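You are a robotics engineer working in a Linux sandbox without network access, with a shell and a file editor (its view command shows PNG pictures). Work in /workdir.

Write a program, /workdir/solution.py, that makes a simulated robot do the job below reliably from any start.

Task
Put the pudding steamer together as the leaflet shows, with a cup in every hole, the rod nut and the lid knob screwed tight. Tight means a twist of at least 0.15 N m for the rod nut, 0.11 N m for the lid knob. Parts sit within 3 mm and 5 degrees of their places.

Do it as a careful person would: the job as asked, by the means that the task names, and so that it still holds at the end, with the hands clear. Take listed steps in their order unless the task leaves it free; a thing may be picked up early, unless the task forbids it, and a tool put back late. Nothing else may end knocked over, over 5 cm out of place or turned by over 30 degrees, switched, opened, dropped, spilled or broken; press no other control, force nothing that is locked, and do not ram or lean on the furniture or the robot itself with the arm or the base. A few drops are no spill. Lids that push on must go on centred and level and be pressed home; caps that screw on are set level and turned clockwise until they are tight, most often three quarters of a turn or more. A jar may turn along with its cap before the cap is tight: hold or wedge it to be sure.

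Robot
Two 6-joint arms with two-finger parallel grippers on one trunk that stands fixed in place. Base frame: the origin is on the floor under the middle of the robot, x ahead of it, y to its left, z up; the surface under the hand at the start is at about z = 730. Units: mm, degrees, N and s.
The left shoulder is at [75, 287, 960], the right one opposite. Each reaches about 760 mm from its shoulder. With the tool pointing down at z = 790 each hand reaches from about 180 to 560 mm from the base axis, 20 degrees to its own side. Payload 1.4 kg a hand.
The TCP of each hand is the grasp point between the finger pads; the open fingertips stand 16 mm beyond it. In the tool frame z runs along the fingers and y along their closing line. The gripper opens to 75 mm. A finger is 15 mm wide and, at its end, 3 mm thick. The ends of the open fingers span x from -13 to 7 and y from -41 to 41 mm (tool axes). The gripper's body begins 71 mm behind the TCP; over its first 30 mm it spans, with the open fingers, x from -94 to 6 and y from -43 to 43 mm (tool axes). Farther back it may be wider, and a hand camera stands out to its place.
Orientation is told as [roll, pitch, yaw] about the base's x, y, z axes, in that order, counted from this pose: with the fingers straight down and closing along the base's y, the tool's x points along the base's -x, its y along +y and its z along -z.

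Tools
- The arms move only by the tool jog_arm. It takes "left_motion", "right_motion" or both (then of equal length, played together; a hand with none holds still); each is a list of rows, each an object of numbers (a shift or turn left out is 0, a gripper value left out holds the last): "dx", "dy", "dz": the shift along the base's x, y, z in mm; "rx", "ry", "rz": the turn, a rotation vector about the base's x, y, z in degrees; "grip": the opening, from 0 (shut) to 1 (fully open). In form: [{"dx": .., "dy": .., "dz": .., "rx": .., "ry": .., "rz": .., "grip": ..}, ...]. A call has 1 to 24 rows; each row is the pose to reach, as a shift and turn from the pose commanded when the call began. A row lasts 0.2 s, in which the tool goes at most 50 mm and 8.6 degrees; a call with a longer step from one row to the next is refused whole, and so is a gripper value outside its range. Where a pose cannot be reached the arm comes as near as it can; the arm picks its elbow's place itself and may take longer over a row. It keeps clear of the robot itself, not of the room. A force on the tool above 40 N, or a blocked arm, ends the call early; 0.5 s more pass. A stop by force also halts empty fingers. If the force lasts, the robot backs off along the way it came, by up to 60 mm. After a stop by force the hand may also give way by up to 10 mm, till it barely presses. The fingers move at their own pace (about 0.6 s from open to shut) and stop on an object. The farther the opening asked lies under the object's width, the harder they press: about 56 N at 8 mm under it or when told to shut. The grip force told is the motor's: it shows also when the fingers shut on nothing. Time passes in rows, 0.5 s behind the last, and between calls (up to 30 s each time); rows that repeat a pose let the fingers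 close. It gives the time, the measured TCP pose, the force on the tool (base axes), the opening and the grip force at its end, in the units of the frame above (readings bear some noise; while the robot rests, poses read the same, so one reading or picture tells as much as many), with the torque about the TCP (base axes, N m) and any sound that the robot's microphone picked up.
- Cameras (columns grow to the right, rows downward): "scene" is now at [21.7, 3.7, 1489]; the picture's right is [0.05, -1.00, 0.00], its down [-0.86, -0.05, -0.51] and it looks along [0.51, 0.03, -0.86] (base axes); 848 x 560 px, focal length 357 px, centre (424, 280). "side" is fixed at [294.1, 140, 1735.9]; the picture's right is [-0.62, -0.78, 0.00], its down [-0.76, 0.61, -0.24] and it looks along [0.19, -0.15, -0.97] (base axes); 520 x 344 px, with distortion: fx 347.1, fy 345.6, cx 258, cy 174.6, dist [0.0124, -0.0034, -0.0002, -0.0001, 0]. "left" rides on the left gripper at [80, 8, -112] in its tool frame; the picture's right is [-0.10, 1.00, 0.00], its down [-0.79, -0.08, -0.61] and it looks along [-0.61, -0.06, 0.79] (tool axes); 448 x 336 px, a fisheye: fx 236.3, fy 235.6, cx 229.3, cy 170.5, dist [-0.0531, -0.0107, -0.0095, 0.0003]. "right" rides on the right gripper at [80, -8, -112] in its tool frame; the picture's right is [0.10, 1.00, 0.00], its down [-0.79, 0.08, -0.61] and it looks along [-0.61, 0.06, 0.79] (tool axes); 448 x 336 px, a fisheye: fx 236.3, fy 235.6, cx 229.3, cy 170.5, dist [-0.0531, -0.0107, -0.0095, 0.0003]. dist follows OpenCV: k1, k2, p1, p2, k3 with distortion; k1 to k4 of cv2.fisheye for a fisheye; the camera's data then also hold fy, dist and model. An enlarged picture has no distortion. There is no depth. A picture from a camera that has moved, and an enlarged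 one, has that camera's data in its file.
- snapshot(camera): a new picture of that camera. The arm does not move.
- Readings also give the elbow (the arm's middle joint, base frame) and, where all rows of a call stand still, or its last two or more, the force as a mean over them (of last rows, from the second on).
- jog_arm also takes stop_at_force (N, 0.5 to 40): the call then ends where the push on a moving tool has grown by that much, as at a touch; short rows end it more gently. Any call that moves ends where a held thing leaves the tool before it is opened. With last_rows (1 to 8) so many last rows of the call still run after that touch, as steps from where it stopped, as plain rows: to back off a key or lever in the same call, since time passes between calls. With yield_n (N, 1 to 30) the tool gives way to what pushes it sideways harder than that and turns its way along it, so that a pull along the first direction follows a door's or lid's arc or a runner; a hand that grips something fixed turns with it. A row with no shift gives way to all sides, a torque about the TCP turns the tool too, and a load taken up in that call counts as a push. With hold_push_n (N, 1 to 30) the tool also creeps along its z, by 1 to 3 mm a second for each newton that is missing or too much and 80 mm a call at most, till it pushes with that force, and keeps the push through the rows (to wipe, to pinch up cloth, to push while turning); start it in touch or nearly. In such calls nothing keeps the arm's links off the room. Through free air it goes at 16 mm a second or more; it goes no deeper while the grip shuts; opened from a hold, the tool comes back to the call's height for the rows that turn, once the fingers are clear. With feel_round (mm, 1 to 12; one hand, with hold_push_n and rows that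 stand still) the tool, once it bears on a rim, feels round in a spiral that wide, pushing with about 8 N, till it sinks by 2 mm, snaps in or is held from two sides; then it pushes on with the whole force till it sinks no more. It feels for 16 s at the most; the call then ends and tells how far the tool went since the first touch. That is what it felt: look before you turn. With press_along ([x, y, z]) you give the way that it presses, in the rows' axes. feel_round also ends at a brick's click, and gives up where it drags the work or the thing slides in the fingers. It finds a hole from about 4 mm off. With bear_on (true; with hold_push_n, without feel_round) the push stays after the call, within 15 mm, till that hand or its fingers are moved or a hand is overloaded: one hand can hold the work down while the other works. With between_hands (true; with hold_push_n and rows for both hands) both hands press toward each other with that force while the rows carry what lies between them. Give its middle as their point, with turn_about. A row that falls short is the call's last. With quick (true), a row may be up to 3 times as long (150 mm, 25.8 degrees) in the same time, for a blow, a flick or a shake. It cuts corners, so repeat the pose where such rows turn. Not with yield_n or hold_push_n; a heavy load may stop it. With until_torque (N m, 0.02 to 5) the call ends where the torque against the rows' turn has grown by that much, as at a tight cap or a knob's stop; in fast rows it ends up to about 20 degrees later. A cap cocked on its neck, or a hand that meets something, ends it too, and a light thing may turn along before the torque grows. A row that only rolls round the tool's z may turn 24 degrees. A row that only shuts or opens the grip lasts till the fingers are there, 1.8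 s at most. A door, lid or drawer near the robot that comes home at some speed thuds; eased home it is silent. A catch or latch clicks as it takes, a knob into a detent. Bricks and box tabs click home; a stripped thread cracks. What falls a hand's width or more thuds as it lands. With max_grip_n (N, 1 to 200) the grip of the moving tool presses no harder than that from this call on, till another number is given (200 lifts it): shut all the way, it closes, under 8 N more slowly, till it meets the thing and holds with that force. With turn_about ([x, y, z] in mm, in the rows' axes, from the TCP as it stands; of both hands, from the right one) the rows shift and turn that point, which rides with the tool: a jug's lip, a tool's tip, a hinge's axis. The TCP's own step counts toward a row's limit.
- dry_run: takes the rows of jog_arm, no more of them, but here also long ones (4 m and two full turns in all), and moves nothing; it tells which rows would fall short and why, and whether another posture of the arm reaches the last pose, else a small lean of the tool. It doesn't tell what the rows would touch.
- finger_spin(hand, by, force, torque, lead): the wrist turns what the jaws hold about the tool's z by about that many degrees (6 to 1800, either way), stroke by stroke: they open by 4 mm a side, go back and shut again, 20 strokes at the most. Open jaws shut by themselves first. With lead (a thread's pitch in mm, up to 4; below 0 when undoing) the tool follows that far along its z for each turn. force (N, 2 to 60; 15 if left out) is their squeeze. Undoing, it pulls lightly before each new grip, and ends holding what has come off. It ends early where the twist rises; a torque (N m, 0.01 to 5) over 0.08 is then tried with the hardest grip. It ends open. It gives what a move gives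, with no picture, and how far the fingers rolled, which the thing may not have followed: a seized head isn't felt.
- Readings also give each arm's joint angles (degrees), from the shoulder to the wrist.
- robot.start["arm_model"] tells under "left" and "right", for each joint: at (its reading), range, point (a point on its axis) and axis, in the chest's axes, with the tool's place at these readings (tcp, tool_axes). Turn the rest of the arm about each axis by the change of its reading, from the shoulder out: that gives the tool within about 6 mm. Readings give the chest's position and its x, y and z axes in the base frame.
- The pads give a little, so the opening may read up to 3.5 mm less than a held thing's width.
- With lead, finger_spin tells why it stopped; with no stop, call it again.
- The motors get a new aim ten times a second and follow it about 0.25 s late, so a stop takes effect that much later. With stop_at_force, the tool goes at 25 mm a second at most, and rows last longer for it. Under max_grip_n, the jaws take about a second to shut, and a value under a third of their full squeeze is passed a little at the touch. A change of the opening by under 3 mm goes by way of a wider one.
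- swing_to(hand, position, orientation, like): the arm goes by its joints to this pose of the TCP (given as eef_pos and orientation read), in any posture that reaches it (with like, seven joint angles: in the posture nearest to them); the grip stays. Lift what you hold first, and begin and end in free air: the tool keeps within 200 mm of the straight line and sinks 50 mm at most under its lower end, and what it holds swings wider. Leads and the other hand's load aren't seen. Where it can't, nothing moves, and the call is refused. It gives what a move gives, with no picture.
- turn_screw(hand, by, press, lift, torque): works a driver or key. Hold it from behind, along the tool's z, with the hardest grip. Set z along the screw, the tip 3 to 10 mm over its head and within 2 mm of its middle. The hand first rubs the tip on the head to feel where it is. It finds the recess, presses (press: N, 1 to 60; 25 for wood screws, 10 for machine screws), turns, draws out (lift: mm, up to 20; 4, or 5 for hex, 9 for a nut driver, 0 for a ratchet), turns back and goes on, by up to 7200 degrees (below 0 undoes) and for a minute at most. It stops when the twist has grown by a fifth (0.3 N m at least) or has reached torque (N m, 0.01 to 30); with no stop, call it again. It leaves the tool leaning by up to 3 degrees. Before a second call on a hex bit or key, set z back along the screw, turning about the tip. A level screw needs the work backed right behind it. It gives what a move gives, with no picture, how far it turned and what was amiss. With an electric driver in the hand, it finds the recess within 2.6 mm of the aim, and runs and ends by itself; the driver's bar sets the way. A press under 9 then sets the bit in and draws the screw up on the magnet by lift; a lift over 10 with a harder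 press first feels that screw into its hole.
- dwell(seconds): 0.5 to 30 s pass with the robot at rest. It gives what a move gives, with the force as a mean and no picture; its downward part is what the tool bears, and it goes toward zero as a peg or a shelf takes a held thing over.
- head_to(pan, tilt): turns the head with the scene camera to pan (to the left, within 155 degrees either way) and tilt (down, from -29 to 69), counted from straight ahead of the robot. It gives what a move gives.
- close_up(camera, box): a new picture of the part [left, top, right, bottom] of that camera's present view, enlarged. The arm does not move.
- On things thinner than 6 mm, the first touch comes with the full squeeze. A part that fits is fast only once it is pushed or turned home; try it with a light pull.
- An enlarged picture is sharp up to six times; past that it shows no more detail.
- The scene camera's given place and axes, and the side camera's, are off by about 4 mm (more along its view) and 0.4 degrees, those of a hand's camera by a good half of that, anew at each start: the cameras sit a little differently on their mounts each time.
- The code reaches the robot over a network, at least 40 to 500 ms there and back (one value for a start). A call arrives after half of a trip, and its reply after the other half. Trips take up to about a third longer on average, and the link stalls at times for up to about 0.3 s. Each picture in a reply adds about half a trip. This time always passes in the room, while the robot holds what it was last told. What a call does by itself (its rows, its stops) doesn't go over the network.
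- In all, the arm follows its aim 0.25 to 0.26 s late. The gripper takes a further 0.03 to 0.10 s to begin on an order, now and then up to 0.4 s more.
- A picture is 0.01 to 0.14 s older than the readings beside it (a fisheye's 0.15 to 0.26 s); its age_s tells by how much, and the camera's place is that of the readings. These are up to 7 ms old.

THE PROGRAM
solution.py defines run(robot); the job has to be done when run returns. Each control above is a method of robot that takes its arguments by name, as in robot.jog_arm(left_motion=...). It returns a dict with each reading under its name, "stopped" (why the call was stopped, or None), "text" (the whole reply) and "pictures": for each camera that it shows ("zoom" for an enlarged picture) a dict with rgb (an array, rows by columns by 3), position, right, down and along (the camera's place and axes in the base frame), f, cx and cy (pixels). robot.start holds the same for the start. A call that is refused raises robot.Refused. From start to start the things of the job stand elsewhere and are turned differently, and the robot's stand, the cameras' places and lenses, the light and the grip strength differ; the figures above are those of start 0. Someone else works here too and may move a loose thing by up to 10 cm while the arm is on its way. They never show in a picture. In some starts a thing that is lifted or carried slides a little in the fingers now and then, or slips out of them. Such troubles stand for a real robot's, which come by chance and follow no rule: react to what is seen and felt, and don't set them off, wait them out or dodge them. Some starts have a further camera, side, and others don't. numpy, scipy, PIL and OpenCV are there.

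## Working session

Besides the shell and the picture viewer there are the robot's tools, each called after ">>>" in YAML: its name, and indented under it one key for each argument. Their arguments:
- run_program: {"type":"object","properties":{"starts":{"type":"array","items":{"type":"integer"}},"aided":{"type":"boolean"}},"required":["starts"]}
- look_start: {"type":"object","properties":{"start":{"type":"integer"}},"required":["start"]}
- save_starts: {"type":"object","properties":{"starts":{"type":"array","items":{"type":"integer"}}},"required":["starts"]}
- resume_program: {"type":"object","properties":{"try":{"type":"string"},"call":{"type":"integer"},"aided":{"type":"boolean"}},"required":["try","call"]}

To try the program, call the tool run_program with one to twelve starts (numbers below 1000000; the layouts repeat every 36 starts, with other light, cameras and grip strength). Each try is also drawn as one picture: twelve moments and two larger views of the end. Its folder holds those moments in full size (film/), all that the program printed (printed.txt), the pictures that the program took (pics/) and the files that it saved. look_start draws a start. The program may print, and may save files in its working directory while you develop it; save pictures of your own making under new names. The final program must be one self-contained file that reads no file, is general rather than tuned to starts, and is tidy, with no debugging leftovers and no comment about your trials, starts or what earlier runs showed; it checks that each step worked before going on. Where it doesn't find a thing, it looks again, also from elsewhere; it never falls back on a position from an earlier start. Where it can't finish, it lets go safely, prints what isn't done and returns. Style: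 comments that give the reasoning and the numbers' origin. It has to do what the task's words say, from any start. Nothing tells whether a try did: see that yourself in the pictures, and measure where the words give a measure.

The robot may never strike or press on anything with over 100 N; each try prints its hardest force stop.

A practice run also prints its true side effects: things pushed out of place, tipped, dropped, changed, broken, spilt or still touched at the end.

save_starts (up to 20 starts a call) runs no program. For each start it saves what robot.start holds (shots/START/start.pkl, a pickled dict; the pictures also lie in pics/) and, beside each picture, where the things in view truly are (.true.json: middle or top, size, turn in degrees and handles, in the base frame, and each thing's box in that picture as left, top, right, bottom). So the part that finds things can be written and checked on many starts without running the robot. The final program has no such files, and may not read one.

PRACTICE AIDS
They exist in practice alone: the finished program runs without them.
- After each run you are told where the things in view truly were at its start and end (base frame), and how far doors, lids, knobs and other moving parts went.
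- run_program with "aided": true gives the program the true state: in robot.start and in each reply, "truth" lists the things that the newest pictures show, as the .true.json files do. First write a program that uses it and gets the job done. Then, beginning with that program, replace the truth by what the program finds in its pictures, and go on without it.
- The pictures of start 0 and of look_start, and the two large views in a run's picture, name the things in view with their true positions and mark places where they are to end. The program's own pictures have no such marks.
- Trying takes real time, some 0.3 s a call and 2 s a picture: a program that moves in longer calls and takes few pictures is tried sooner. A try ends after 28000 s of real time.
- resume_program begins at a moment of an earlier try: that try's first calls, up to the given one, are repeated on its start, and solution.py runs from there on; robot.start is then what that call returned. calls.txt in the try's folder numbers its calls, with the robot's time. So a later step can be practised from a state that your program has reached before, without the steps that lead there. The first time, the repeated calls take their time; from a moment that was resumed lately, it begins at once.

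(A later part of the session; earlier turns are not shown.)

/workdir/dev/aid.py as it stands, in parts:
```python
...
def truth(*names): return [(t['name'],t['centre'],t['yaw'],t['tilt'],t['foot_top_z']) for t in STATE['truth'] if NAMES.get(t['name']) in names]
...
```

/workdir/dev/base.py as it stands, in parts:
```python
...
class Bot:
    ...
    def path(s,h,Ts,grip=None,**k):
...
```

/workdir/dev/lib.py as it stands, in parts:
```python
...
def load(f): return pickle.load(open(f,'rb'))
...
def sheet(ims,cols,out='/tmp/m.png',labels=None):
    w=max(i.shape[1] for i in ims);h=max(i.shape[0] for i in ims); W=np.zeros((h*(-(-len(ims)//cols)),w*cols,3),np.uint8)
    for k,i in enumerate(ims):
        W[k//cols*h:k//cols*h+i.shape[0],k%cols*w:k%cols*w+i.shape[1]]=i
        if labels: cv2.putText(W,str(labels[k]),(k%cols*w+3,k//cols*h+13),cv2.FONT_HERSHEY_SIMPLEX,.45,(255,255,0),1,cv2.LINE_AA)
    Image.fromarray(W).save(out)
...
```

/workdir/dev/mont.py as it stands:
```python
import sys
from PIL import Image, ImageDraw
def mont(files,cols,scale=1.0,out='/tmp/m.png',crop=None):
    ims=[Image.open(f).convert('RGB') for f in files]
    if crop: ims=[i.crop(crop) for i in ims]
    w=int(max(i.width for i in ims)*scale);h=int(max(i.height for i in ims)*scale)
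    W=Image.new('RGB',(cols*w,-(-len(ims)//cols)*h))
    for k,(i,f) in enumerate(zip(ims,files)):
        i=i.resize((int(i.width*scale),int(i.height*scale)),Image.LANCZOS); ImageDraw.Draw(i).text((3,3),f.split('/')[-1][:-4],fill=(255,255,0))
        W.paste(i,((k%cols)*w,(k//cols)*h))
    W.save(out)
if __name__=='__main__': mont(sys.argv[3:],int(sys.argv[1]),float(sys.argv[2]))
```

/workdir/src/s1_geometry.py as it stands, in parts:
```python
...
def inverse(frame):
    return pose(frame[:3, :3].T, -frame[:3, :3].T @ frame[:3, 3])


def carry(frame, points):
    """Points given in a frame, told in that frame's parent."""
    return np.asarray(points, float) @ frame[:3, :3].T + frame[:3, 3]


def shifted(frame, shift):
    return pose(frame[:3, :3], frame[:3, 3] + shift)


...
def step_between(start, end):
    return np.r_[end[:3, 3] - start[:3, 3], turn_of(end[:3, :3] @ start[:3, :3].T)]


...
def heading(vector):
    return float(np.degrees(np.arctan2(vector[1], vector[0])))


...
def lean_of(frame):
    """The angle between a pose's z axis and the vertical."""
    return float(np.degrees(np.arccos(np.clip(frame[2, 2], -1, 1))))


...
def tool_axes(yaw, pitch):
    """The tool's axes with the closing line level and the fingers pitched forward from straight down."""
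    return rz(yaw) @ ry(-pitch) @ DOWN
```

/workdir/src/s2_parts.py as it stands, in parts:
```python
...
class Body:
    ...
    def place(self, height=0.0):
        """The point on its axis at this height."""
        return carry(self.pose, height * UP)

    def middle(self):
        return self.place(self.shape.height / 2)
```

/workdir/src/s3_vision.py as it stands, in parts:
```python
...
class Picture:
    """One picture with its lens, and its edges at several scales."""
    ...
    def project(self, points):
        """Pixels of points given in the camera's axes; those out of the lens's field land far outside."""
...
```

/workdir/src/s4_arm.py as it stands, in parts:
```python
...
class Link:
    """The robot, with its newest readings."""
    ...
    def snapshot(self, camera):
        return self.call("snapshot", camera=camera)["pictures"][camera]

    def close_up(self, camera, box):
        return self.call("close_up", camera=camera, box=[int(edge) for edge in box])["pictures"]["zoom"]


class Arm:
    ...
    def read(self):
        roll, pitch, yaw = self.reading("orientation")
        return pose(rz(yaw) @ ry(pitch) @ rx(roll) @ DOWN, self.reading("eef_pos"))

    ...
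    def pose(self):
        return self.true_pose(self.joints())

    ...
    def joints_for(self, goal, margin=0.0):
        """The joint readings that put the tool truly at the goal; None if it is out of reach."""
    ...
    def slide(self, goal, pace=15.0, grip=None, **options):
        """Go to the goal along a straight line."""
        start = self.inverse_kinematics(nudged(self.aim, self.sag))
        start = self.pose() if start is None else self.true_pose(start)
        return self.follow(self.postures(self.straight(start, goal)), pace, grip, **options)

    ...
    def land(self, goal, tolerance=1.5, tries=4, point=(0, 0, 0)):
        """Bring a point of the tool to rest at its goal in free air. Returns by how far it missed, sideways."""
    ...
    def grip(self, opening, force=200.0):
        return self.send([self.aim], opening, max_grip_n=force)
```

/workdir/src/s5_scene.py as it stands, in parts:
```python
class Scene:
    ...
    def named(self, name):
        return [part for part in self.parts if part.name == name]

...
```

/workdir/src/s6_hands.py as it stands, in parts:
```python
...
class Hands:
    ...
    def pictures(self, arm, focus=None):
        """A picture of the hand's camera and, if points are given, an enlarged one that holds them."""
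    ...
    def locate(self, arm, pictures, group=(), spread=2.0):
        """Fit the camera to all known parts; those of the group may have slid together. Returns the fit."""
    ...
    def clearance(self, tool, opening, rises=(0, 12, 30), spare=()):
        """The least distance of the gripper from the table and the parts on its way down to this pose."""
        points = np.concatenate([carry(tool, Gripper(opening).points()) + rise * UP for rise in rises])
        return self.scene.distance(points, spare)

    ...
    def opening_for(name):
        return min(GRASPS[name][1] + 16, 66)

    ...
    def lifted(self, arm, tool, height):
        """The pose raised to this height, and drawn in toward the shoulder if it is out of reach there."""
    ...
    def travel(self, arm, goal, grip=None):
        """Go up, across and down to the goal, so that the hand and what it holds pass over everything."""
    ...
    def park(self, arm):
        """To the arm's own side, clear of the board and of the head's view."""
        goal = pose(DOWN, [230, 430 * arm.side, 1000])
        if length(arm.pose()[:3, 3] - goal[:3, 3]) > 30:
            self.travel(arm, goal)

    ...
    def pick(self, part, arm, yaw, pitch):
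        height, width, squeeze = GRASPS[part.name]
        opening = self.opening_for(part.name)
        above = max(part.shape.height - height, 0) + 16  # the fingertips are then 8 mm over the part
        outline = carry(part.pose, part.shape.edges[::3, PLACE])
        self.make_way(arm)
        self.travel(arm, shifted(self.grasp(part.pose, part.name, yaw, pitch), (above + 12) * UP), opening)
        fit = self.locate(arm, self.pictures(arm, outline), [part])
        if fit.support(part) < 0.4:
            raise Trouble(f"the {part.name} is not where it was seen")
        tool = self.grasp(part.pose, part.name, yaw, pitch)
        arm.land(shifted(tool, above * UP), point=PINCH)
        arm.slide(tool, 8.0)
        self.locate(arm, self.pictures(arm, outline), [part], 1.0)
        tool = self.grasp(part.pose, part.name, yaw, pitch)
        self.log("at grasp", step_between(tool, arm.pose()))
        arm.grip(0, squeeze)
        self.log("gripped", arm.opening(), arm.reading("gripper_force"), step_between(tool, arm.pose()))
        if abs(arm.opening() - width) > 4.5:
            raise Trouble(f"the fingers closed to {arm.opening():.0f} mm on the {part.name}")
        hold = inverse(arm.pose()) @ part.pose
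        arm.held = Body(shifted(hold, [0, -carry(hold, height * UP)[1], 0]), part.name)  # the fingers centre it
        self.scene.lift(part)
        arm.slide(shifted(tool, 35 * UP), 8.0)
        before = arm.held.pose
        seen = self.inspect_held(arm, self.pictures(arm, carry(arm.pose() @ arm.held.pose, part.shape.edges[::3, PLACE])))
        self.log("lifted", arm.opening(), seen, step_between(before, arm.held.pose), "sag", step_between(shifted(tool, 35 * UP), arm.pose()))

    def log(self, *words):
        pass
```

>>> run_program:
  starts: [10]
  aided: true

```text
start 10: the program ran to its end; ended at 485 s after 315 calls; force stops 0; side effects: none; picture: runs/012_start10/film.png
truly, at the start (base frame, mm): steamer pan middle [490.0, -120.0, 765.0], turned -90.0 degrees; footed tier middle [323.0, -110.0, 788.0], turned -90.0 degrees; spacer tube middle [322.0, -235.0, 762.0], turned 59.0 degrees; flat tier middle [490.0, -342.0, 750.0], turned -90.0 degrees; pudding cup middle [282.0, 163.0, 758.0], turned 90.0 degrees; pudding cup middle [282.0, 82.0, 758.0], turned 90.0 degrees; pudding cup middle [282.0, 1.0, 758.0], turned 90.0 degrees; pudding cup middle [344.0, 159.0, 758.0], turned -85.0 degrees; pudding cup middle [373.0, 90.0, 758.0], turned -179.0 degrees; pudding cup middle [363.0, 1.0, 758.0], turned 90.0 degrees; domed lid middle [501.0, 83.0, 791.0], turned -97.0 degrees; rod nut middle [217.0, -326.0, 742.0], turned 79.0 degrees; lid knob middle [225.0, -219.0, 744.0], turned -11.0 degrees; steamer board middle [415.0, -120.0, 741.0], turned -90.0 degrees; green t-shirt middle [386.0, 340.0, 760.0], its own corners (two of the hem, then the upper outer ends) [[407.0, 385.0, 736.0], [373.0, 333.0, 761.0], [475.0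, 429.0, 736.0], [303.0, 370.0, 735.0]], the middle of its top edge [483.0, 260.0, 737.0], 20% lying open; folded maroon t-shirt middle [435.0, -573.0, 761.0], turned -89.0 degrees
truly, at the end (base frame, mm): steamer pan middle [488.0, -122.0, 765.0], turned -90.0 degrees; footed tier middle [485.0, -123.0, 791.0], turned -104.0 degrees; spacer tube middle [486.0, -122.0, 790.0], turned 70.0 degrees; flat tier middle [485.0, -122.0, 819.0], turned -100.0 degrees; pudding cup middle [461.0, -153.0, 809.0], turned 46.0 degrees; pudding cup middle [458.0, -152.0, 766.0], turned 50.0 degrees; pudding cup middle [473.0, -85.0, 809.0], turned -101.0 degrees; pudding cup middle [526.0, -130.0, 809.0], turned 166.0 degrees; pudding cup middle [474.0, -84.0, 766.0], turned 93.0 degrees; domed lid middle [501.0, 83.0, 791.0], turned -97.0 degrees; rod nut middle [217.0, -326.0, 742.0], turned 79.0 degrees; lid knob middle [225.0, -219.0, 744.0], turned -11.0 degrees; green t-shirt middle [386.0, 340.0, 760.0], its own corners (two of the hem, then the upper outer ends) [[407.0, 385.0, 736.0], [373.0, 333.0, 761.0], [475.0, 429.0, 736.0], [303.0, 370.0, 735.0]], the middle of its top edge [483.0, 260.0, 737.0], 20% lying open; folded maroon t-shirt middle [435.0, -573.0, 761.0], turned -89.0 degrees; folded grey t-shirt middle [443.0, -568.0, 740.0], turned -91.0 degrees; wash tray middle [512.0, 340.0, 755.0], turned -90.0 degrees
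```

```bash
cd /workdir/runs/012_start10 && grep -v "_locate\|_held" log.txt | cut -c1-200 | sed "s/('pudding cup.*//" 
```

```text
   6 001_fingers left cam [-1.5 -3.5 2.3 0.3 0.0 -0.0] g:193:0.77
  15 005_fingers right cam [1.5 -0.3 -1.5 -0.1 -0.1 0.1] g:197:0.85
  21 ===== footed tier 1.87 right 35.83 10
  28 at grasp [-0.3 0.9 0.9 0.0 -0.0 0.0]
  29 gripped 6.90 55.50 [-0.5 0.5 0.5 -0.1 -0.0 -0.1]
  32 lifted 6.90 0.92 [0.2 -0.4 -0.5 0.4 0.1 0.1] sag [-1.9 -1.9 -7.5 -0.7 0.9 -0.1]
  32 deliver footed tier -13.41 0.00
  37 held moved [0.2 0.2 -0.1 -0.1 0.3 0.1]
  37 stack moved [-0.4 0.4 0.2 -0.0 -0.0 0.0] off [-1.0 -0.3 -2.4 0.2 0.1 0.3]
  42 land 1.23 [-0.5 -0.1 1.3 -0.0 -0.1 -0.1]
  44 held moved [0.0 -0.1 0.1 -0.0 0.0 0.1]
  44 stack moved [0.1 0.2 0.2 0.1 -0.0 0.0] off [1.1 0.6 1.0 0.3 0.1 -0.1]
  49 land 1.04
  50 down [2.2 1.3 0.3 0.1 -0.6 -0.0] [1.2 -1.1 1.9]
  52 seen down [2.1 1.1 0.8 0.2 -0.8 -0.1] [('footed tier', [492.0, -119.0, 792.0], -103.0, 1, [744.0, 840.0])]
  56 released [-1.4 -0.1 -1.0 -0.4 0.2 0.1] [1.7 1.0 1.8] [('steamer pan', [490.0, -120.0, 765.0], -90.0, 0, [742.0, 788.0]), ('footed tier', [492.0, -119.0, 791.0], -103.0, 0, [745.0, 838.0])]
  59 ===== cup 2.62 right 53.58 10
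  68 at grasp [-1.1 -1.0 -0.6 0.1 0.2 -0.1]
  69 gripped 47.90 14.50 [-0.8 -1.5 -1.8 -0.1 0.3 -0.1]
  72 lifted 47.90 0.77 [0.6 -0.1 -0.4 -0.0 -0.1 0.0] sag [-2.4 -3.1 -8.1 -0.6 0.6 -0.2]
  72 deliver cup 41.57 0.50
  78 held moved [-0.0 -0.3 -0.2 0.3 -0.2 -0.1]
  78 stack moved [2.0 -0.0 0.1 0.1 -0.1 -0.1] off [-2.7 1.2 0.2 -0.2 0.1 0.1]
  80 land 1.55 [-0.0 0.6 2.5 -0.3 -0.5 -0.2]
  82 held moved [-0.1 -0.2 0.2 0.5 -0.3 -0.1]
  82 stack moved [0.1 0.1 0.1 0.0 -0.0 -0.0] off [1.5 -0.0 1.7 -0.5 -0.8 -0.0]
  83 land 0.56
  84 down [0.8 0.2 0.4 0.2 -0.3 0.1] [0.1 0.0 3.0]
  86 seen down [-0.9 0.6 -0.4 0.4 1.9 0.2] [
  90 released [0.5 -0.5 1.4 -0.3 -0.3 0.1] [41.8 -8.2 9.1] [('steamer pan', [490.0, -120.0, 765.0], -90.0, 0, [742.0, 788.0]), 
  90 ===== cup 3.75 left -44.63 25
  99 at grasp [-0.9 -0.5 -1.7 0.2 0.2 0.1]
 100 gripped 49.20 15.50 [-0.9 0.1 -2.9 0.2 0.2 -0.2]
 103 lifted 49.20 0.61 [-0.0 0.1 -1.0 0.1 -0.2 -0.1] sag [-2.6 1.5 -8.1 0.6 0.6 -0.1]
 103 deliver cup 92.73 2.00
 107 held moved [-0.5 0.0 0.5 0.1 -0.4 -0.0]
 107 stack moved [0.1 -0.1 0.0 -0.0 -0.0 0.0] off [-2.3 0.1 -1.6 -0.1 0.0 -0.3]
 108 land 0.56 [-0.3 -0.5 2.4 0.1 -0.3 0.1]
 110 held moved [0.8 0.1 0.8 -0.2 1.7 0.1]
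 110 stack moved [0.4 0.9 -0.1 -0.0 -0.0 0.1] off [-1.5 0.8 -3.1 1.5 0.9 -0.3]
 111 land 0.39
 112 down [0.4 -0.5 0.5 -0.2 0.0 -0.0] [-0.5 0.6 0.9]
 114 seen down [-0.9 -0.2 1.5 -0.9 0.9 -0.0] [
 118 released [0.6 0.4 -0.5 -0.3 0.1 -0.1] [-9.2 40.0 9.7] [('steamer pan', [490.0, -120.0, 765.0], -90.0, 0, [742.0, 788.0]), 
 118 ===== cup 2.46 right 59.83 10
 127 at grasp [-0.1 0.0 0.3 0.2 0.1 0.0]
 128 gripped 48.80 14.50 [-0.8 -0.2 -2.1 0.1 0.6 0.3]
 131 lifted 48.80 0.86 [0.7 -0.2 -1.2 0.2 0.3 -0.0] sag [-1.5 -2.5 -8.5 -0.5 1.0 0.3]
 131 deliver cup 50.34 0.00
 136 held moved [0.3 -0.1 -0.3 0.1 0.2 -0.0]
 136 stack moved [-0.7 -1.8 -0.2 0.0 -0.0 -0.1] off [0.5 -1.5 -0.0 -0.4 0.3 0.0]
 137 land 0.67 [-0.0 0.2 3.0 -0.2 -0.2 -0.2]
 139 held moved [0.1 -0.0 0.1 0.0 0.1 -0.0]
 139 stack moved [-0.2 -0.6 -0.0 0.0 0.0 0.1] off [-0.9 0.0 -0.4 0.0 0.4 0.1]
 140 land 1.32
 141 down [-0.2 -0.6 -0.2 -0.2 0.0 0.2] [0.0 -0.4 3.6]
 143 seen down [0.3 -0.9 -1.1 -1.5 0.1 0.2] [
 147 released [0.4 1.1 -1.0 -0.1 1.3 -0.1] [-24.9 -29.0 6.6] [('steamer pan', [490.0, -120.0, 765.0], -90.0, 0, [742.0, 788.0]), 
 150 ===== tube 1.60 right 13.91 10
 158 at grasp [0.6 0.5 1.1 0.1 -0.2 0.3]
 159 gripped 15.20 16.80 [0.1 0.9 -0.9 0.4 0.1 0.2]
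 162 lifted 15.20 0.82 [-0.0 0.0 0.3 -0.2 0.1 0.0] sag [-1.9 0.1 -3.7 0.2 0.4 0.3]
 162 deliver tube 67.51 0.00
 166 held moved [0.1 0.0 -0.2 -0.0 -0.1 0.0]
 166 stack moved [0.6 0.0 0.2 0.0 -0.1 0.4] off [-2.0 -1.4 -2.4 0.1 0.3 0.2]
 171 land 0.92 [-2.0 -0.6 -3.6 -0.6 0.7 -0.2]
 173 held moved [-0.2 0.0 0.3 -0.0 0.0 0.0]
 173 stack moved [0.0 -0.3 0.2 0.0 -0.1 -0.3] off [-1.0 0.6 -2.0 -0.2 0.3 0.0]
 174 land 0.63
 175 down [4.0 2.1 2.5 0.6 -1.4 -0.1] [0.4 1.0 -0.3]
 177 seen down [10.9 4.8 5.2 -1.2 1.0 0.0] [('spacer tube', [485.0, -123.0, 810.0], 69.0, 2, [790.0, 831.0])]
 181 released [0.6 0.1 0.6 0.1 0.1 -0.2] [9.7 3.6 32.9] [('steamer pan', [488.0, -122.0, 765.0], -90.0, 0, [742.0, 788.0]), ('spacer tube', [485.0, -123.0, 790.0], 69.0, 0, [770.0, 810.0])]
 184 ===== flat tier 3.81 right -5.59 10
 193 at grasp [0.6 0.1 -1.1 0.2 -0.1 0.1]
 194 gripped 16.80 54.90 [0.3 0.3 -1.2 0.2 -0.0 0.1]
 197 lifted 16.80 0.90 [0.3 -0.0 -0.2 0.0 0.1 0.0] sag [-2.8 0.4 -9.6 0.3 0.8 -0.0]
 197 deliver flat tier -13.77 3.40
 201 held moved [-0.1 0.0 0.1 -0.1 -0.0 0.0]
 201 stack moved [0.8 0.5 0.0 0.0 -0.0 -0.0] off [-2.1 -1.8 -3.9 0.2 -0.1 0.0]
 206 land 0.40 [-1.8 -0.3 -0.9 -0.3 -0.2 -0.2]
 208 held moved [0.0 -0.0 0.0 -0.1 0.0 -0.1]
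 208 stack moved [0.4 -0.2 0.0 -0.0 0.0 0.1] off [0.3 0.0 0.7 0.2 -0.3 -0.0]
 211 land 0.75
 212 down [0.6 0.3 -0.1 -0.0 0.3 0.1] [0.0 -0.5 3.9]
 214 seen down [0.7 0.4 0.0 0.0 0.0 0.2] [('flat tier', [486.0, -123.0, 819.0], -104.0, 0, [810.0, 827.0])]
 218 released [-0.3 0.0 0.3 -0.1 -0.1 0.0] [-2.2 -1.0 68.1] [('steamer pan', [488.0, -122.0, 765.0], -90.0, 0, [742.0, 788.0]), ('flat tier', [486.0, -123.0, 819.0], -104.0, 0, [810.0, 827.0])]
 221 ===== cup 3.37 right 36.24 15
 230 at grasp [-2.0 -0.7 -2.1 -0.4 0.2 0.3]
 231 gripped 47.90 10.80 [-2.1 -0.9 -4.4 -0.3 0.2 0.2]
 234 lifted 47.90 0.66 [1.0 -0.0 -0.3 -0.1 1.6 0.0] sag [-3.0 -2.2 -10.9 -0.8 0.6 0.2]
 234 deliver cup 164.33 2.00
 240 held moved [-0.7 -0.3 -0.7 0.4 -1.5 -0.1]
 240 stack moved [-0.1 -0.1 -0.0 0.0 -0.0 -0.0] off [0.8 0.3 -1.0 0.4 -1.3 0.3]
 242 land 0.67 [-0.1 0.5 2.2 -0.1 -0.2 -0.0]
 244 held moved [-0.7 0.1 0.6 -0.0 -0.5 -0.0]
 244 stack moved [-0.2 -0.4 -0.0 0.0 0.0 0.0] off [0.1 1.1 -2.3 0.2 -0.5 0.1]
 245 land 0.57
 246 down [0.4 -1.1 -0.3 0.5 0.0 -0.2] [0.4 0.3 4.1]
 248 seen down [-0.8 -2.4 -0.2 -1.2 1.2 -0.1] [
 252 released [0.4 3.6 0.4 -0.1 0.0 1.5] [37.1 -9.1 50.9] [('steamer pan', [488.0, -122.0, 765.0], -90.0, 0, [742.0, 788.0]), 
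 252 ===== cup 3.21 left -26.42 25
 260 at grasp [0.8 -1.1 0.1 0.0 0.2 -0.2]
 261 gripped 49.50 15.00 [0.2 -0.6 -0.8 0.1 0.3 -0.3]
 264 lifted 49.50 0.62 [0.7 0.5 0.4 -0.3 1.0 0.1] sag [-1.5 0.8 -5.0 -0.0 0.4 -0.1]
 264 deliver cup -101.38 0.00
 270 held moved [-0.6 -0.4 -0.4 0.5 -1.2 -0.2]
 270 stack moved [-0.6 -0.2 0.0 -0.0 -0.0 -0.0] off [1.0 -1.7 5.6 -1.3 -0.8 0.2]
 272 land 1.26 [-2.1 0.7 -3.8 0.6 0.4 0.2]
 274 held moved [0.4 0.2 1.0 -0.3 1.3 0.2]
 274 stack moved [0.6 0.7 -0.1 0.1 0.0 0.1] off [-0.5 -1.7 -2.1 0.9 0.7 -0.1]
 276 land 0.41
 277 down [1.6 -0.7 -2.7 -0.5 -0.0 0.0] [0.8 0.1 0.3]
 279 seen down [0.8 -2.2 -1.6 -2.0 0.8 -0.0] [
 283 released [1.2 -1.7 -0.5 -1.3 0.4 -0.1] [-14.6 34.0 48.4] [('steamer pan', [488.0, -122.0, 765.0], -90.0, 0, [742.0, 788.0]), 
 283 ===== cup 2.82 right 64.38 10
 292 at grasp [0.8 -0.6 1.4 0.3 -0.0 0.1]
 293 gripped 49.50 14.40 [1.5 0.1 0.2 0.2 0.1 0.2]
 296 lifted 49.50 0.83 [-0.4 -0.5 -0.1 0.5 -0.5 -0.1] sag [0.3 -1.1 -6.7 -0.2 0.4 0.2]
 296 deliver cup 45.55 0.00
 301 held moved [0.7 -0.3 -3.6 0.2 -1.2 -0.1]
 301 stack moved [-0.5 2.3 0.3 0.0 -0.0 0.1] off [-0.8 -1.8 3.4 -0.0 -1.3 0.2]
 302 land 0.51 [-0.6 -0.1 1.8 -0.2 -0.3 -0.1]
 304 held moved [-0.1 -0.6 3.5 1.3 1.8 -0.2]
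 304 stack moved [-0.2 0.4 0.1 0.1 -0.0 -0.2] off [0.0 -0.3 -4.1 -2.0 1.3 0.3]
 305 land 0.55
 306 down [1.3 1.2 -2.7 0.2 -0.3 0.1] [-2.4 -0.4 2.1]
 308 seen down [1.3 -0.0 -2.2 -0.2 0.5 0.1] [
 312 released [0.6 0.2 0.4 -0.7 1.2 0.3] [-27.7 -31.3 49.0] [('steamer pan', [488.0, -122.0, 765.0], -90.0, 0, [742.0, 788.0]), 
```

```bash
cd /workdir/runs/012_start10 && rm -f /tmp/m*.png; sed -n '/^ 150/,/^ 184/p' log.txt | grep "_locate\|_held" | cut -c1-220; ls | sed -n '/^04[5-9]\|^05[0-6]/p' | grep jpg | tr '\n' ' '; python3 ../../dev/mont.py 2 0.9 head_cups.png head_tube.png head_flat.png head_cups2.png; mv /tmp/m.png /tmp/m1.png
```

```text
 153 049_locate right cam [0.3 -1.7 0.7 0.2 0.2 0.1] boar:50:1.00 tube:176:0.68 flat:284:0.88 cup:40:0.55 cup:100:0.48 cup:99:0.52 lid:52:0.81 knob:51:0.59
 158 050_locate right cam [-0.4 0.1 -0.1 0.1 0.0 0.2] boar:38:0.97 tube:178:0.72 flat:157:0.95 cup:83:0.52 cup:100:0.56 lid:42:0.76 knob:52:0.73
 162 051_held right tube:120:0.82
 166 052_held right tube:120:0.82
 166 053_locate right cam [-0.0 -1.2 -0.7 0.2 -0.1 0.1] boar:28:0.96 pan:80:0.88 foot:305:0.71 flat:103:1.00 cup:52:0.87 cup:91:0.65 cup:62:0.56 cup:93:0.63 cup:84:0.81 lid:126:0.82
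 173 054_held right tube:120:0.85
 173 055_locate right cam [-0.1 -0.2 -0.2 -0.0 -0.0 0.1] boar:25:0.96 pan:75:0.99 foot:271:0.86 flat:99:1.00 cup:60:0.95 cup:77:0.78 cup:52:0.58 cup:93:0.61 cup:78:0.83 lid:123:0.72
 177 056_held right tube:78:0.47
 177 057_locate right cam [0.8 -0.2 0.8 0.1 0.2 0.1] boar:21:1.00 pan:76:0.54 foot:285:0.60 flat:42:1.00 cup:72:0.82 cup:78:0.74 cup:54:0.56 cup:119:0.82 lid:119:0.80
 181 058_locate right cam [-0.4 -0.1 -0.2 0.0 -0.0 0.0] boar:20:0.95 pan:61:0.95 foot:306:0.74 tube:114:0.28 flat:73:1.00 cup:64:0.89 cup:65:0.88 cup:18:0.61 cup:80:0.49 cup:90:0.88 lid:119:0.73
045_locate.jpg 046_held.jpg 047_locate.jpg 048_locate.jpg 049_locate.jpg 050_locate.jpg 051_held.jpg 052_held.jpg 053_locate.jpg 054_held.jpg 055_locate.jpg 056_held.jpg 
```

View /tmp/m1.png

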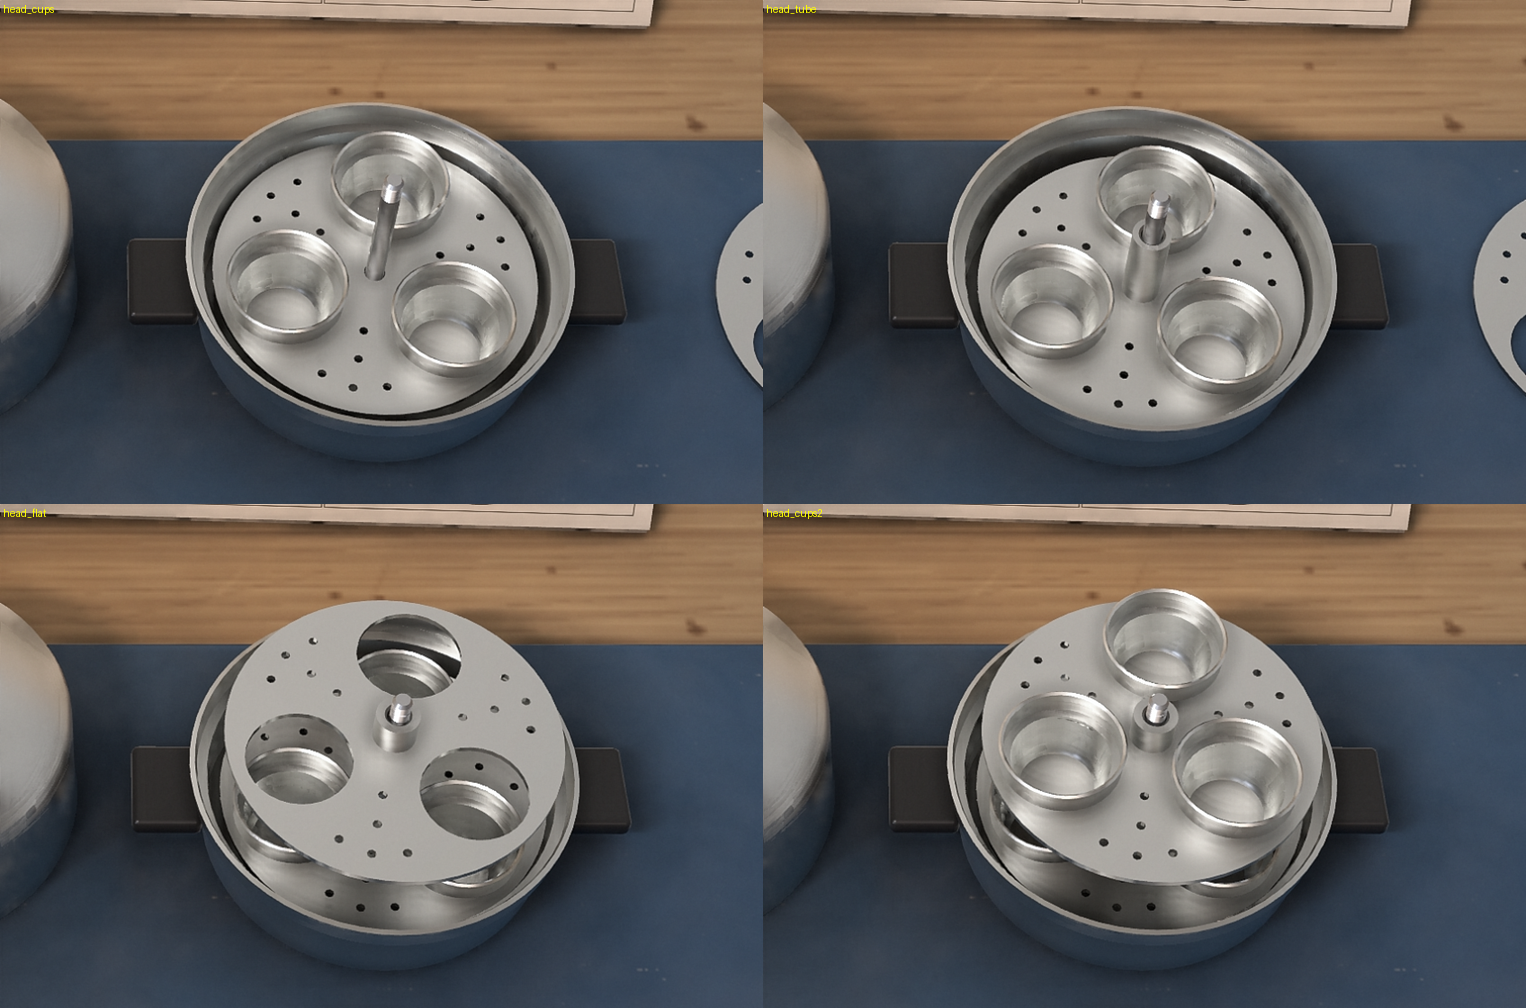

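```bash
cd /workdir/runs/012_start10 && rm -f /tmp/m*.png; python3 - <<'EOF'
import sys; sys.path.insert(0,'/workdir/dev')
from lib import *
ims=[]
for f in ('052_held','054_held','056_held','058_locate'):
    d=load(f+'.pkl'); ims.append(cv2.resize(d['pics'][1]['rgb'],(480,480)))
for f in ('054_held','055_locate'): ims.append(np.array(Image.open(f+'.jpg'))[:,-448:])
sheet(ims,3)
EOF
sed -n 163,180p calls.txt
```

```text
163 254.3 s jog_arm
164 256.1 s jog_arm
165 256.3 s snapshot
166 256.5 s close_up
167 258.7 s jog_arm
168 260.4 s jog_arm
169 262.0 s jog_arm
170 263.7 s jog_arm
171 265.4 s jog_arm
172 265.5 s snapshot
173 265.8 s close_up
174 267.7 s jog_arm
175 273.5 s jog_arm
176 273.6 s snapshot
177 273.9 s close_up
178 275.3 s jog_arm
179 277.7 s jog_arm
180 277.9 s snapshot
```

View /tmp/m.png

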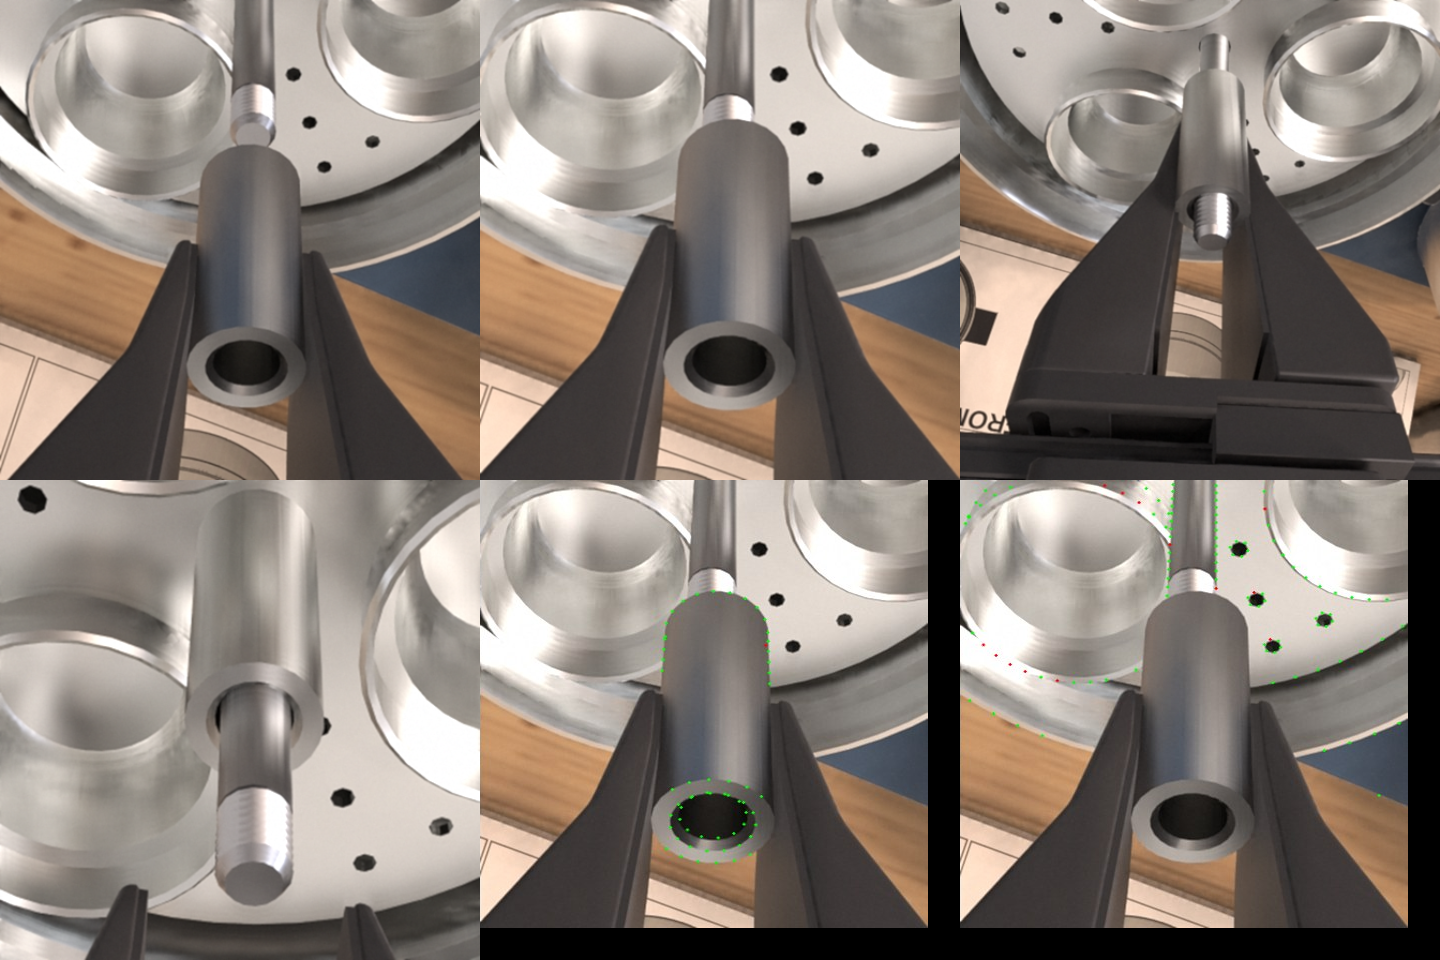

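```bash
cd /workdir && cat >> dev/aid.py <<'EOF'
def save(H,S,**k): pickle.dump((S.parts,S.board,S.lifted,[{k:v for k,v in a.__dict__.items() if k!='link'} for a in H.arms],CALLS[0],k),open('state.pkl','wb'))
def restore(robot,folder):
    st=load(f'/workdir/runs/{folder}/state.pkl')
    if len(st)==4: st=(st[0],st[1],[],st[2],st[3],{})
    L=Link(robot); S=Scene(L); H=Hands.__new__(Hands); H.link,H.scene,H.arms=L,S,[]
    for d in st[3]:
        a=Arm.__new__(Arm); a.__dict__.update(d); a.link=L; H.arms.append(a)
    S.parts,S.board,S.lifted=st[:3]; CALLS[0]=st[4]
    for p in S.parts+[S.board]+[a.held for a in H.arms if a.held]: p.shape=SHAPES[p.name]
    return L,S,H,st[5]
def head(H,S,name,z=55):
    for a in H.arms: H.park(a)
    p=Picture(H.link.snapshot('scene')); u,v=p.project(carry(inverse(p.pose),S.named('pan')[0].place(z))); d=H.link.close_up('scene',[u-70,v-46,u+70,v+46]); pickle.dump(dict(d,truth=STATE['truth']),open(f'head_{name}.pkl','wb')); Image.fromarray(d['rgb']).save(f'head_{name}.png')
def rest(name,lean,head,xy,ground):
    sh=SHAPES[name]; R=rz(head)@ry(lean); a=np.radians(lean); low=(sh.outline[:,1]*np.cos(a)-sh.outline[:,0]*np.sin(a)).min(); m=R@(UP*sh.height/2)
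    return pose(R,[xy[0]-m[0],xy[1]-m[1],ground-low])
EOF
python3 - <<'EOF'
s=open('/workdir/src/s6_hands.py').read()
s=s.replace("above = max(part.shape.height - height, 0) + 16  # the fingertips are then 8 mm over the part\n        outline = carry(part.pose, part.shape.edges[::3, PLACE])","outline = carry(part.pose, part.shape.edges[::3, PLACE])\n        above = max(outline[:, 2].max(), part.place(part.shape.height)[2]) - part.place(height)[2] + 16")
open('/workdir/src/s6_hands.py','w').write(s)
EOF
cat > solution.py <<'EOF'
import sys; sys.path.insert(0,'/workdir/dev')
from aid import *
def look(H,arm,part,doubt):
    part.doubt=np.array(doubt,float); f=H.locate(arm,H.pictures(arm,carry(part.pose,part.shape.edges[::3,PLACE])),[part],2); part.doubt=KNOWN
    log(H,'look',part.middle(),lean_of(part.pose),heading(part.pose[:3,2]),truth(part.name))
def setdown(H,S,arm,part,frame,after):
    tool=frame@inverse(arm.held.pose); log(H,'setdown',H.clearance(tool,35),arm.joints_for(tool))
    H.travel(arm,shifted(tool,25*UP)); arm.land(shifted(tool,10*UP),2,2); arm.slide(shifted(tool,-2*UP),5.); log(H,'down',step_between(tool,arm.pose()))
    part.pose=after; arm.grip(H.opening_for(part.name)); arm.held=None; S.lifted.remove(part); arm.slide(shifted(tool,45*UP),8.)
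def run(robot):
    L,S,H,_=restore(robot,'012_start10'); arm=H.arms[1]
    pan,foot,tube,flat,nut,lid,knob=(S.named(n)[0] for n in ('pan','footed tier','tube','flat tier','nut','lid','knob'))
    tube.pose=shifted(foot.pose,25.7*UP)
    nut.pose=rest('nut',90,180,(217,-326),730)
    H.travel(arm,pose(tool_axes(0,0),[235,-326,800]),45); look(H,arm,nut,[2,2,.3,.3,.3,15]); look(H,arm,nut,[1,1,.3,.3,.3,3])
    h=heading(nut.pose[:3,2]); H.pick(nut,arm,h+180,-90)
    fr=rest('nut',90,180,(450,-310),742); spin=lambda fr:min((fr@pose(rz(a)) for a in np.arange(0,360,.5)),key=lambda f:abs((f@inverse(arm.held.pose))[2,1])+(f@inverse(arm.held.pose))[2,2])
    setdown(H,S,arm,nut,spin(fr),fr); look(H,arm,nut,[2,2,.3,.3,.3,5])
    h=heading(nut.pose[:3,2]); H.pick(nut,arm,h+180,-90+42)
    setdown(H,S,arm,nut,spin(rest('nut',20,180,(320,-300),742)),rest('nut',0,0,(323,-300),742))
    H.travel(arm,pose(tool_axes(0,10),[320,-300,800])); look(H,arm,nut,[4,4,.3,.3,.3,0])
    head(H,S,'x'); save(H,S)
EOF
```

```text
(no output)
```

>>> resume_program:
  try: "012_start10"
  call: 315
  aided: true

```text
start 10: the program ran to its end; ended at 559 s after 50 calls; force stops 0; side effects: none; picture: runs/013_start10/film.png
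truly, at the start (base frame, mm): steamer pan middle [490.0, -120.0, 765.0], turned -90.0 degrees; footed tier middle [323.0, -110.0, 788.0], turned -90.0 degrees; spacer tube middle [322.0, -235.0, 762.0], turned 59.0 degrees; flat tier middle [490.0, -342.0, 750.0], turned -90.0 degrees; pudding cup middle [282.0, 163.0, 758.0], turned 90.0 degrees; pudding cup middle [282.0, 82.0, 758.0], turned 90.0 degrees; pudding cup middle [282.0, 1.0, 758.0], turned 90.0 degrees; pudding cup middle [344.0, 159.0, 758.0], turned -85.0 degrees; pudding cup middle [373.0, 90.0, 758.0], turned -179.0 degrees; pudding cup middle [363.0, 1.0, 758.0], turned 90.0 degrees; domed lid middle [501.0, 83.0, 791.0], turned -97.0 degrees; rod nut middle [217.0, -326.0, 742.0], turned 79.0 degrees; lid knob middle [225.0, -219.0, 744.0], turned -11.0 degrees; steamer board middle [415.0, -120.0, 741.0], turned -90.0 degrees; green t-shirt middle [386.0, 340.0, 760.0], its own corners (two of the hem, then the upper outer ends) [[407.0, 385.0, 736.0], [373.0, 333.0, 761.0], [475.0, 429.0, 736.0], [303.0, 370.0, 735.0]], the middle of its top edge [483.0, 260.0, 737.0], 20% lying open; folded maroon t-shirt middle [435.0, -573.0, 761.0], turned -89.0 degrees
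truly, at the end (base frame, mm): steamer pan middle [488.0, -122.0, 765.0], turned -90.0 degrees; footed tier middle [485.0, -123.0, 791.0], turned -104.0 degrees; spacer tube middle [486.0, -122.0, 790.0], turned 70.0 degrees; flat tier middle [485.0, -122.0, 819.0], turned -100.0 degrees; pudding cup middle [461.0, -153.0, 809.0], turned 46.0 degrees; pudding cup middle [458.0, -152.0, 766.0], turned 50.0 degrees; pudding cup middle [526.0, -131.0, 766.0], turned 41.0 degrees; pudding cup middle [473.0, -85.0, 809.0], turned -101.0 degrees; pudding cup middle [526.0, -130.0, 809.0], turned 166.0 degrees; pudding cup middle [474.0, -84.0, 766.0], turned 93.0 degrees; domed lid middle [501.0, 83.0, 791.0], turned -97.0 degrees; rod nut middle [326.0, -301.0, 751.0], turned 129.0 degrees; lid knob middle [225.0, -219.0, 744.0], turned -11.0 degrees; green t-shirt middle [386.0, 340.0, 760.0], its own corners (two of the hem, then the upper outer ends) [[407.0, 385.0, 736.0], [373.0, 333.0, 761.0], [475.0, 429.0, 736.0], [303.0, 370.0, 735.0]], the middle of its top edge [483.0, 260.0, 737.0], 20% lying open; folded maroon t-shirt middle [435.0, -573.0, 761.0], turned -89.0 degrees; folded grey t-shirt middle [443.0, -568.0, 740.0], turned -91.0 degrees
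```

```bash
cd /workdir/runs/013* && pwd && cat log.txt | cut -c1-200 | sed "s/('pudding cup.*//" 
```

```text
/workdir/runs/013_start10
 318 001_locate right cam [0.1 -1.1 1.3 0.2 0.3 -0.0] boar:43:0.98 lid:61:0.57 nut:154:0.80 knob:95:0.76
 318 look [217.1 -325.7 742.5] 89.89 169.15 [('rod nut', [217.0, -326.0, 742.0], 79.0, 90, [725.0, 759.0])]
 320 002_locate right cam [0.2 -0.5 0.3 0.1 0.1 0.0] boar:43:0.98 lid:61:0.57 nut:154:0.75 knob:95:0.75
 320 look [217.0 -325.9 742.6] 89.75 169.27 [('rod nut', [217.0, -326.0, 742.0], 79.0, 90, [725.0, 759.0])]
 323 003_locate right cam [-0.0 1.2 0.2 -0.2 -0.3 0.1] boar:44:0.98 pan:16:0.88 flat:11:0.91 cup:12:0.25 lid:93:0.62 nut:154:0.75 knob:95:0.72
 328 004_locate right cam [-0.4 0.5 0.6 0.1 -0.3 -0.0] boar:21:0.00 pan:23:0.61 flat:27:0.33 cup:26:0.38 cup:23:0.22 lid:32:0.00 nut:142:0.00 knob:95:0.00
 328 at grasp [-0.5 0.8 1.4 0.1 0.4 0.0]
 329 gripped 24.40 21.30 [-0.4 1.6 0.3 0.2 0.2 0.1]
 332 005_held right nut:94:0.34
 332 lifted 24.40 0.34 [0.0 0.0 0.0 0.0 0.0 0.0] sag [-0.5 1.4 -1.8 0.2 0.3 0.1]
 332 setdown 7.64 [-2.9 49.2 85.5 46.5 86.9 -0.9]
 337 down [1.2 1.7 0.1 0.2 0.0 0.2]
 341 006_locate right cam [-0.1 1.3 -0.4 -0.1 -0.5 0.1] boar:16:1.00 pan:32:1.00 foot:90:0.82 flat:145:0.61 cup:81:0.47 cup:45:0.62 cup:16:0.75 cup:32:0.78 cup:48:0.81 lid:13:0.69 nut:146:0.80
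 341 look [451.4 -307.9 754.5] 90.02 179.88 [('rod nut', [451.0, -309.0, 754.0], 90.0, 90, [737.0, 771.0])]
 344 007_locate right cam [-0.7 -0.9 -0.4 -0.1 -0.3 -0.1] boar:30:0.93 pan:47:0.70 foot:26:0.46 flat:126:0.26 cup:100:0.54 cup:27:0.59 cup:39:0.41 cup:75:0.49 cup:74:0.46 cup:41:0.56 nut:122:0.84
 349 008_locate right cam [-0.2 -0.9 -0.6 -0.1 -0.3 -0.1] boar:25:1.00 pan:57:0.89 flat:13:0.62 cup:74:0.76 cup:47:0.91 cup:27:0.85 nut:120:0.82
 349 at grasp [-0.3 -0.4 0.1 0.5 -0.4 0.3]
 350 gripped 24.10 20.80 [-0.5 -0.9 -0.7 0.2 -0.4 0.1]
 353 009_held right nut:88:0.88
 353 lifted 24.10 0.88 [0.4 -0.4 -0.4 0.1 0.8 0.2] sag [-5.8 -0.1 -7.3 0.4 1.1 0.2]
 353 setdown 7.22 [-1.2 51.3 94.4 62.4 87.8 0.0]
 357 down [-0.5 0.2 2.2 -2.4 0.5 0.1]
 362 010_locate right cam [0.4 -0.4 1.0 0.0 0.0 0.2] boar:39:1.00 pan:27:0.93 foot:23:0.48 flat:28:0.79 cup:31:0.32 cup:30:0.37 lid:63:0.60 nut:128:0.83 knob:90:0.67
 362 look [327.8 -301.0 750.9] 0.05 178.00 [('rod nut', [326.0, -301.0, 751.0], 129.0, 0, [742.0, 760.0])]
```

```bash
cd /workdir/runs/013_start10 && rm -f /tmp/m*.png; python3 ../../dev/mont.py 2 0.8 003_locate.jpg 004_locate.jpg 005_held.jpg 008_locate.jpg 009_held.jpg 010_locate.jpg
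```

```text
(no output)
```

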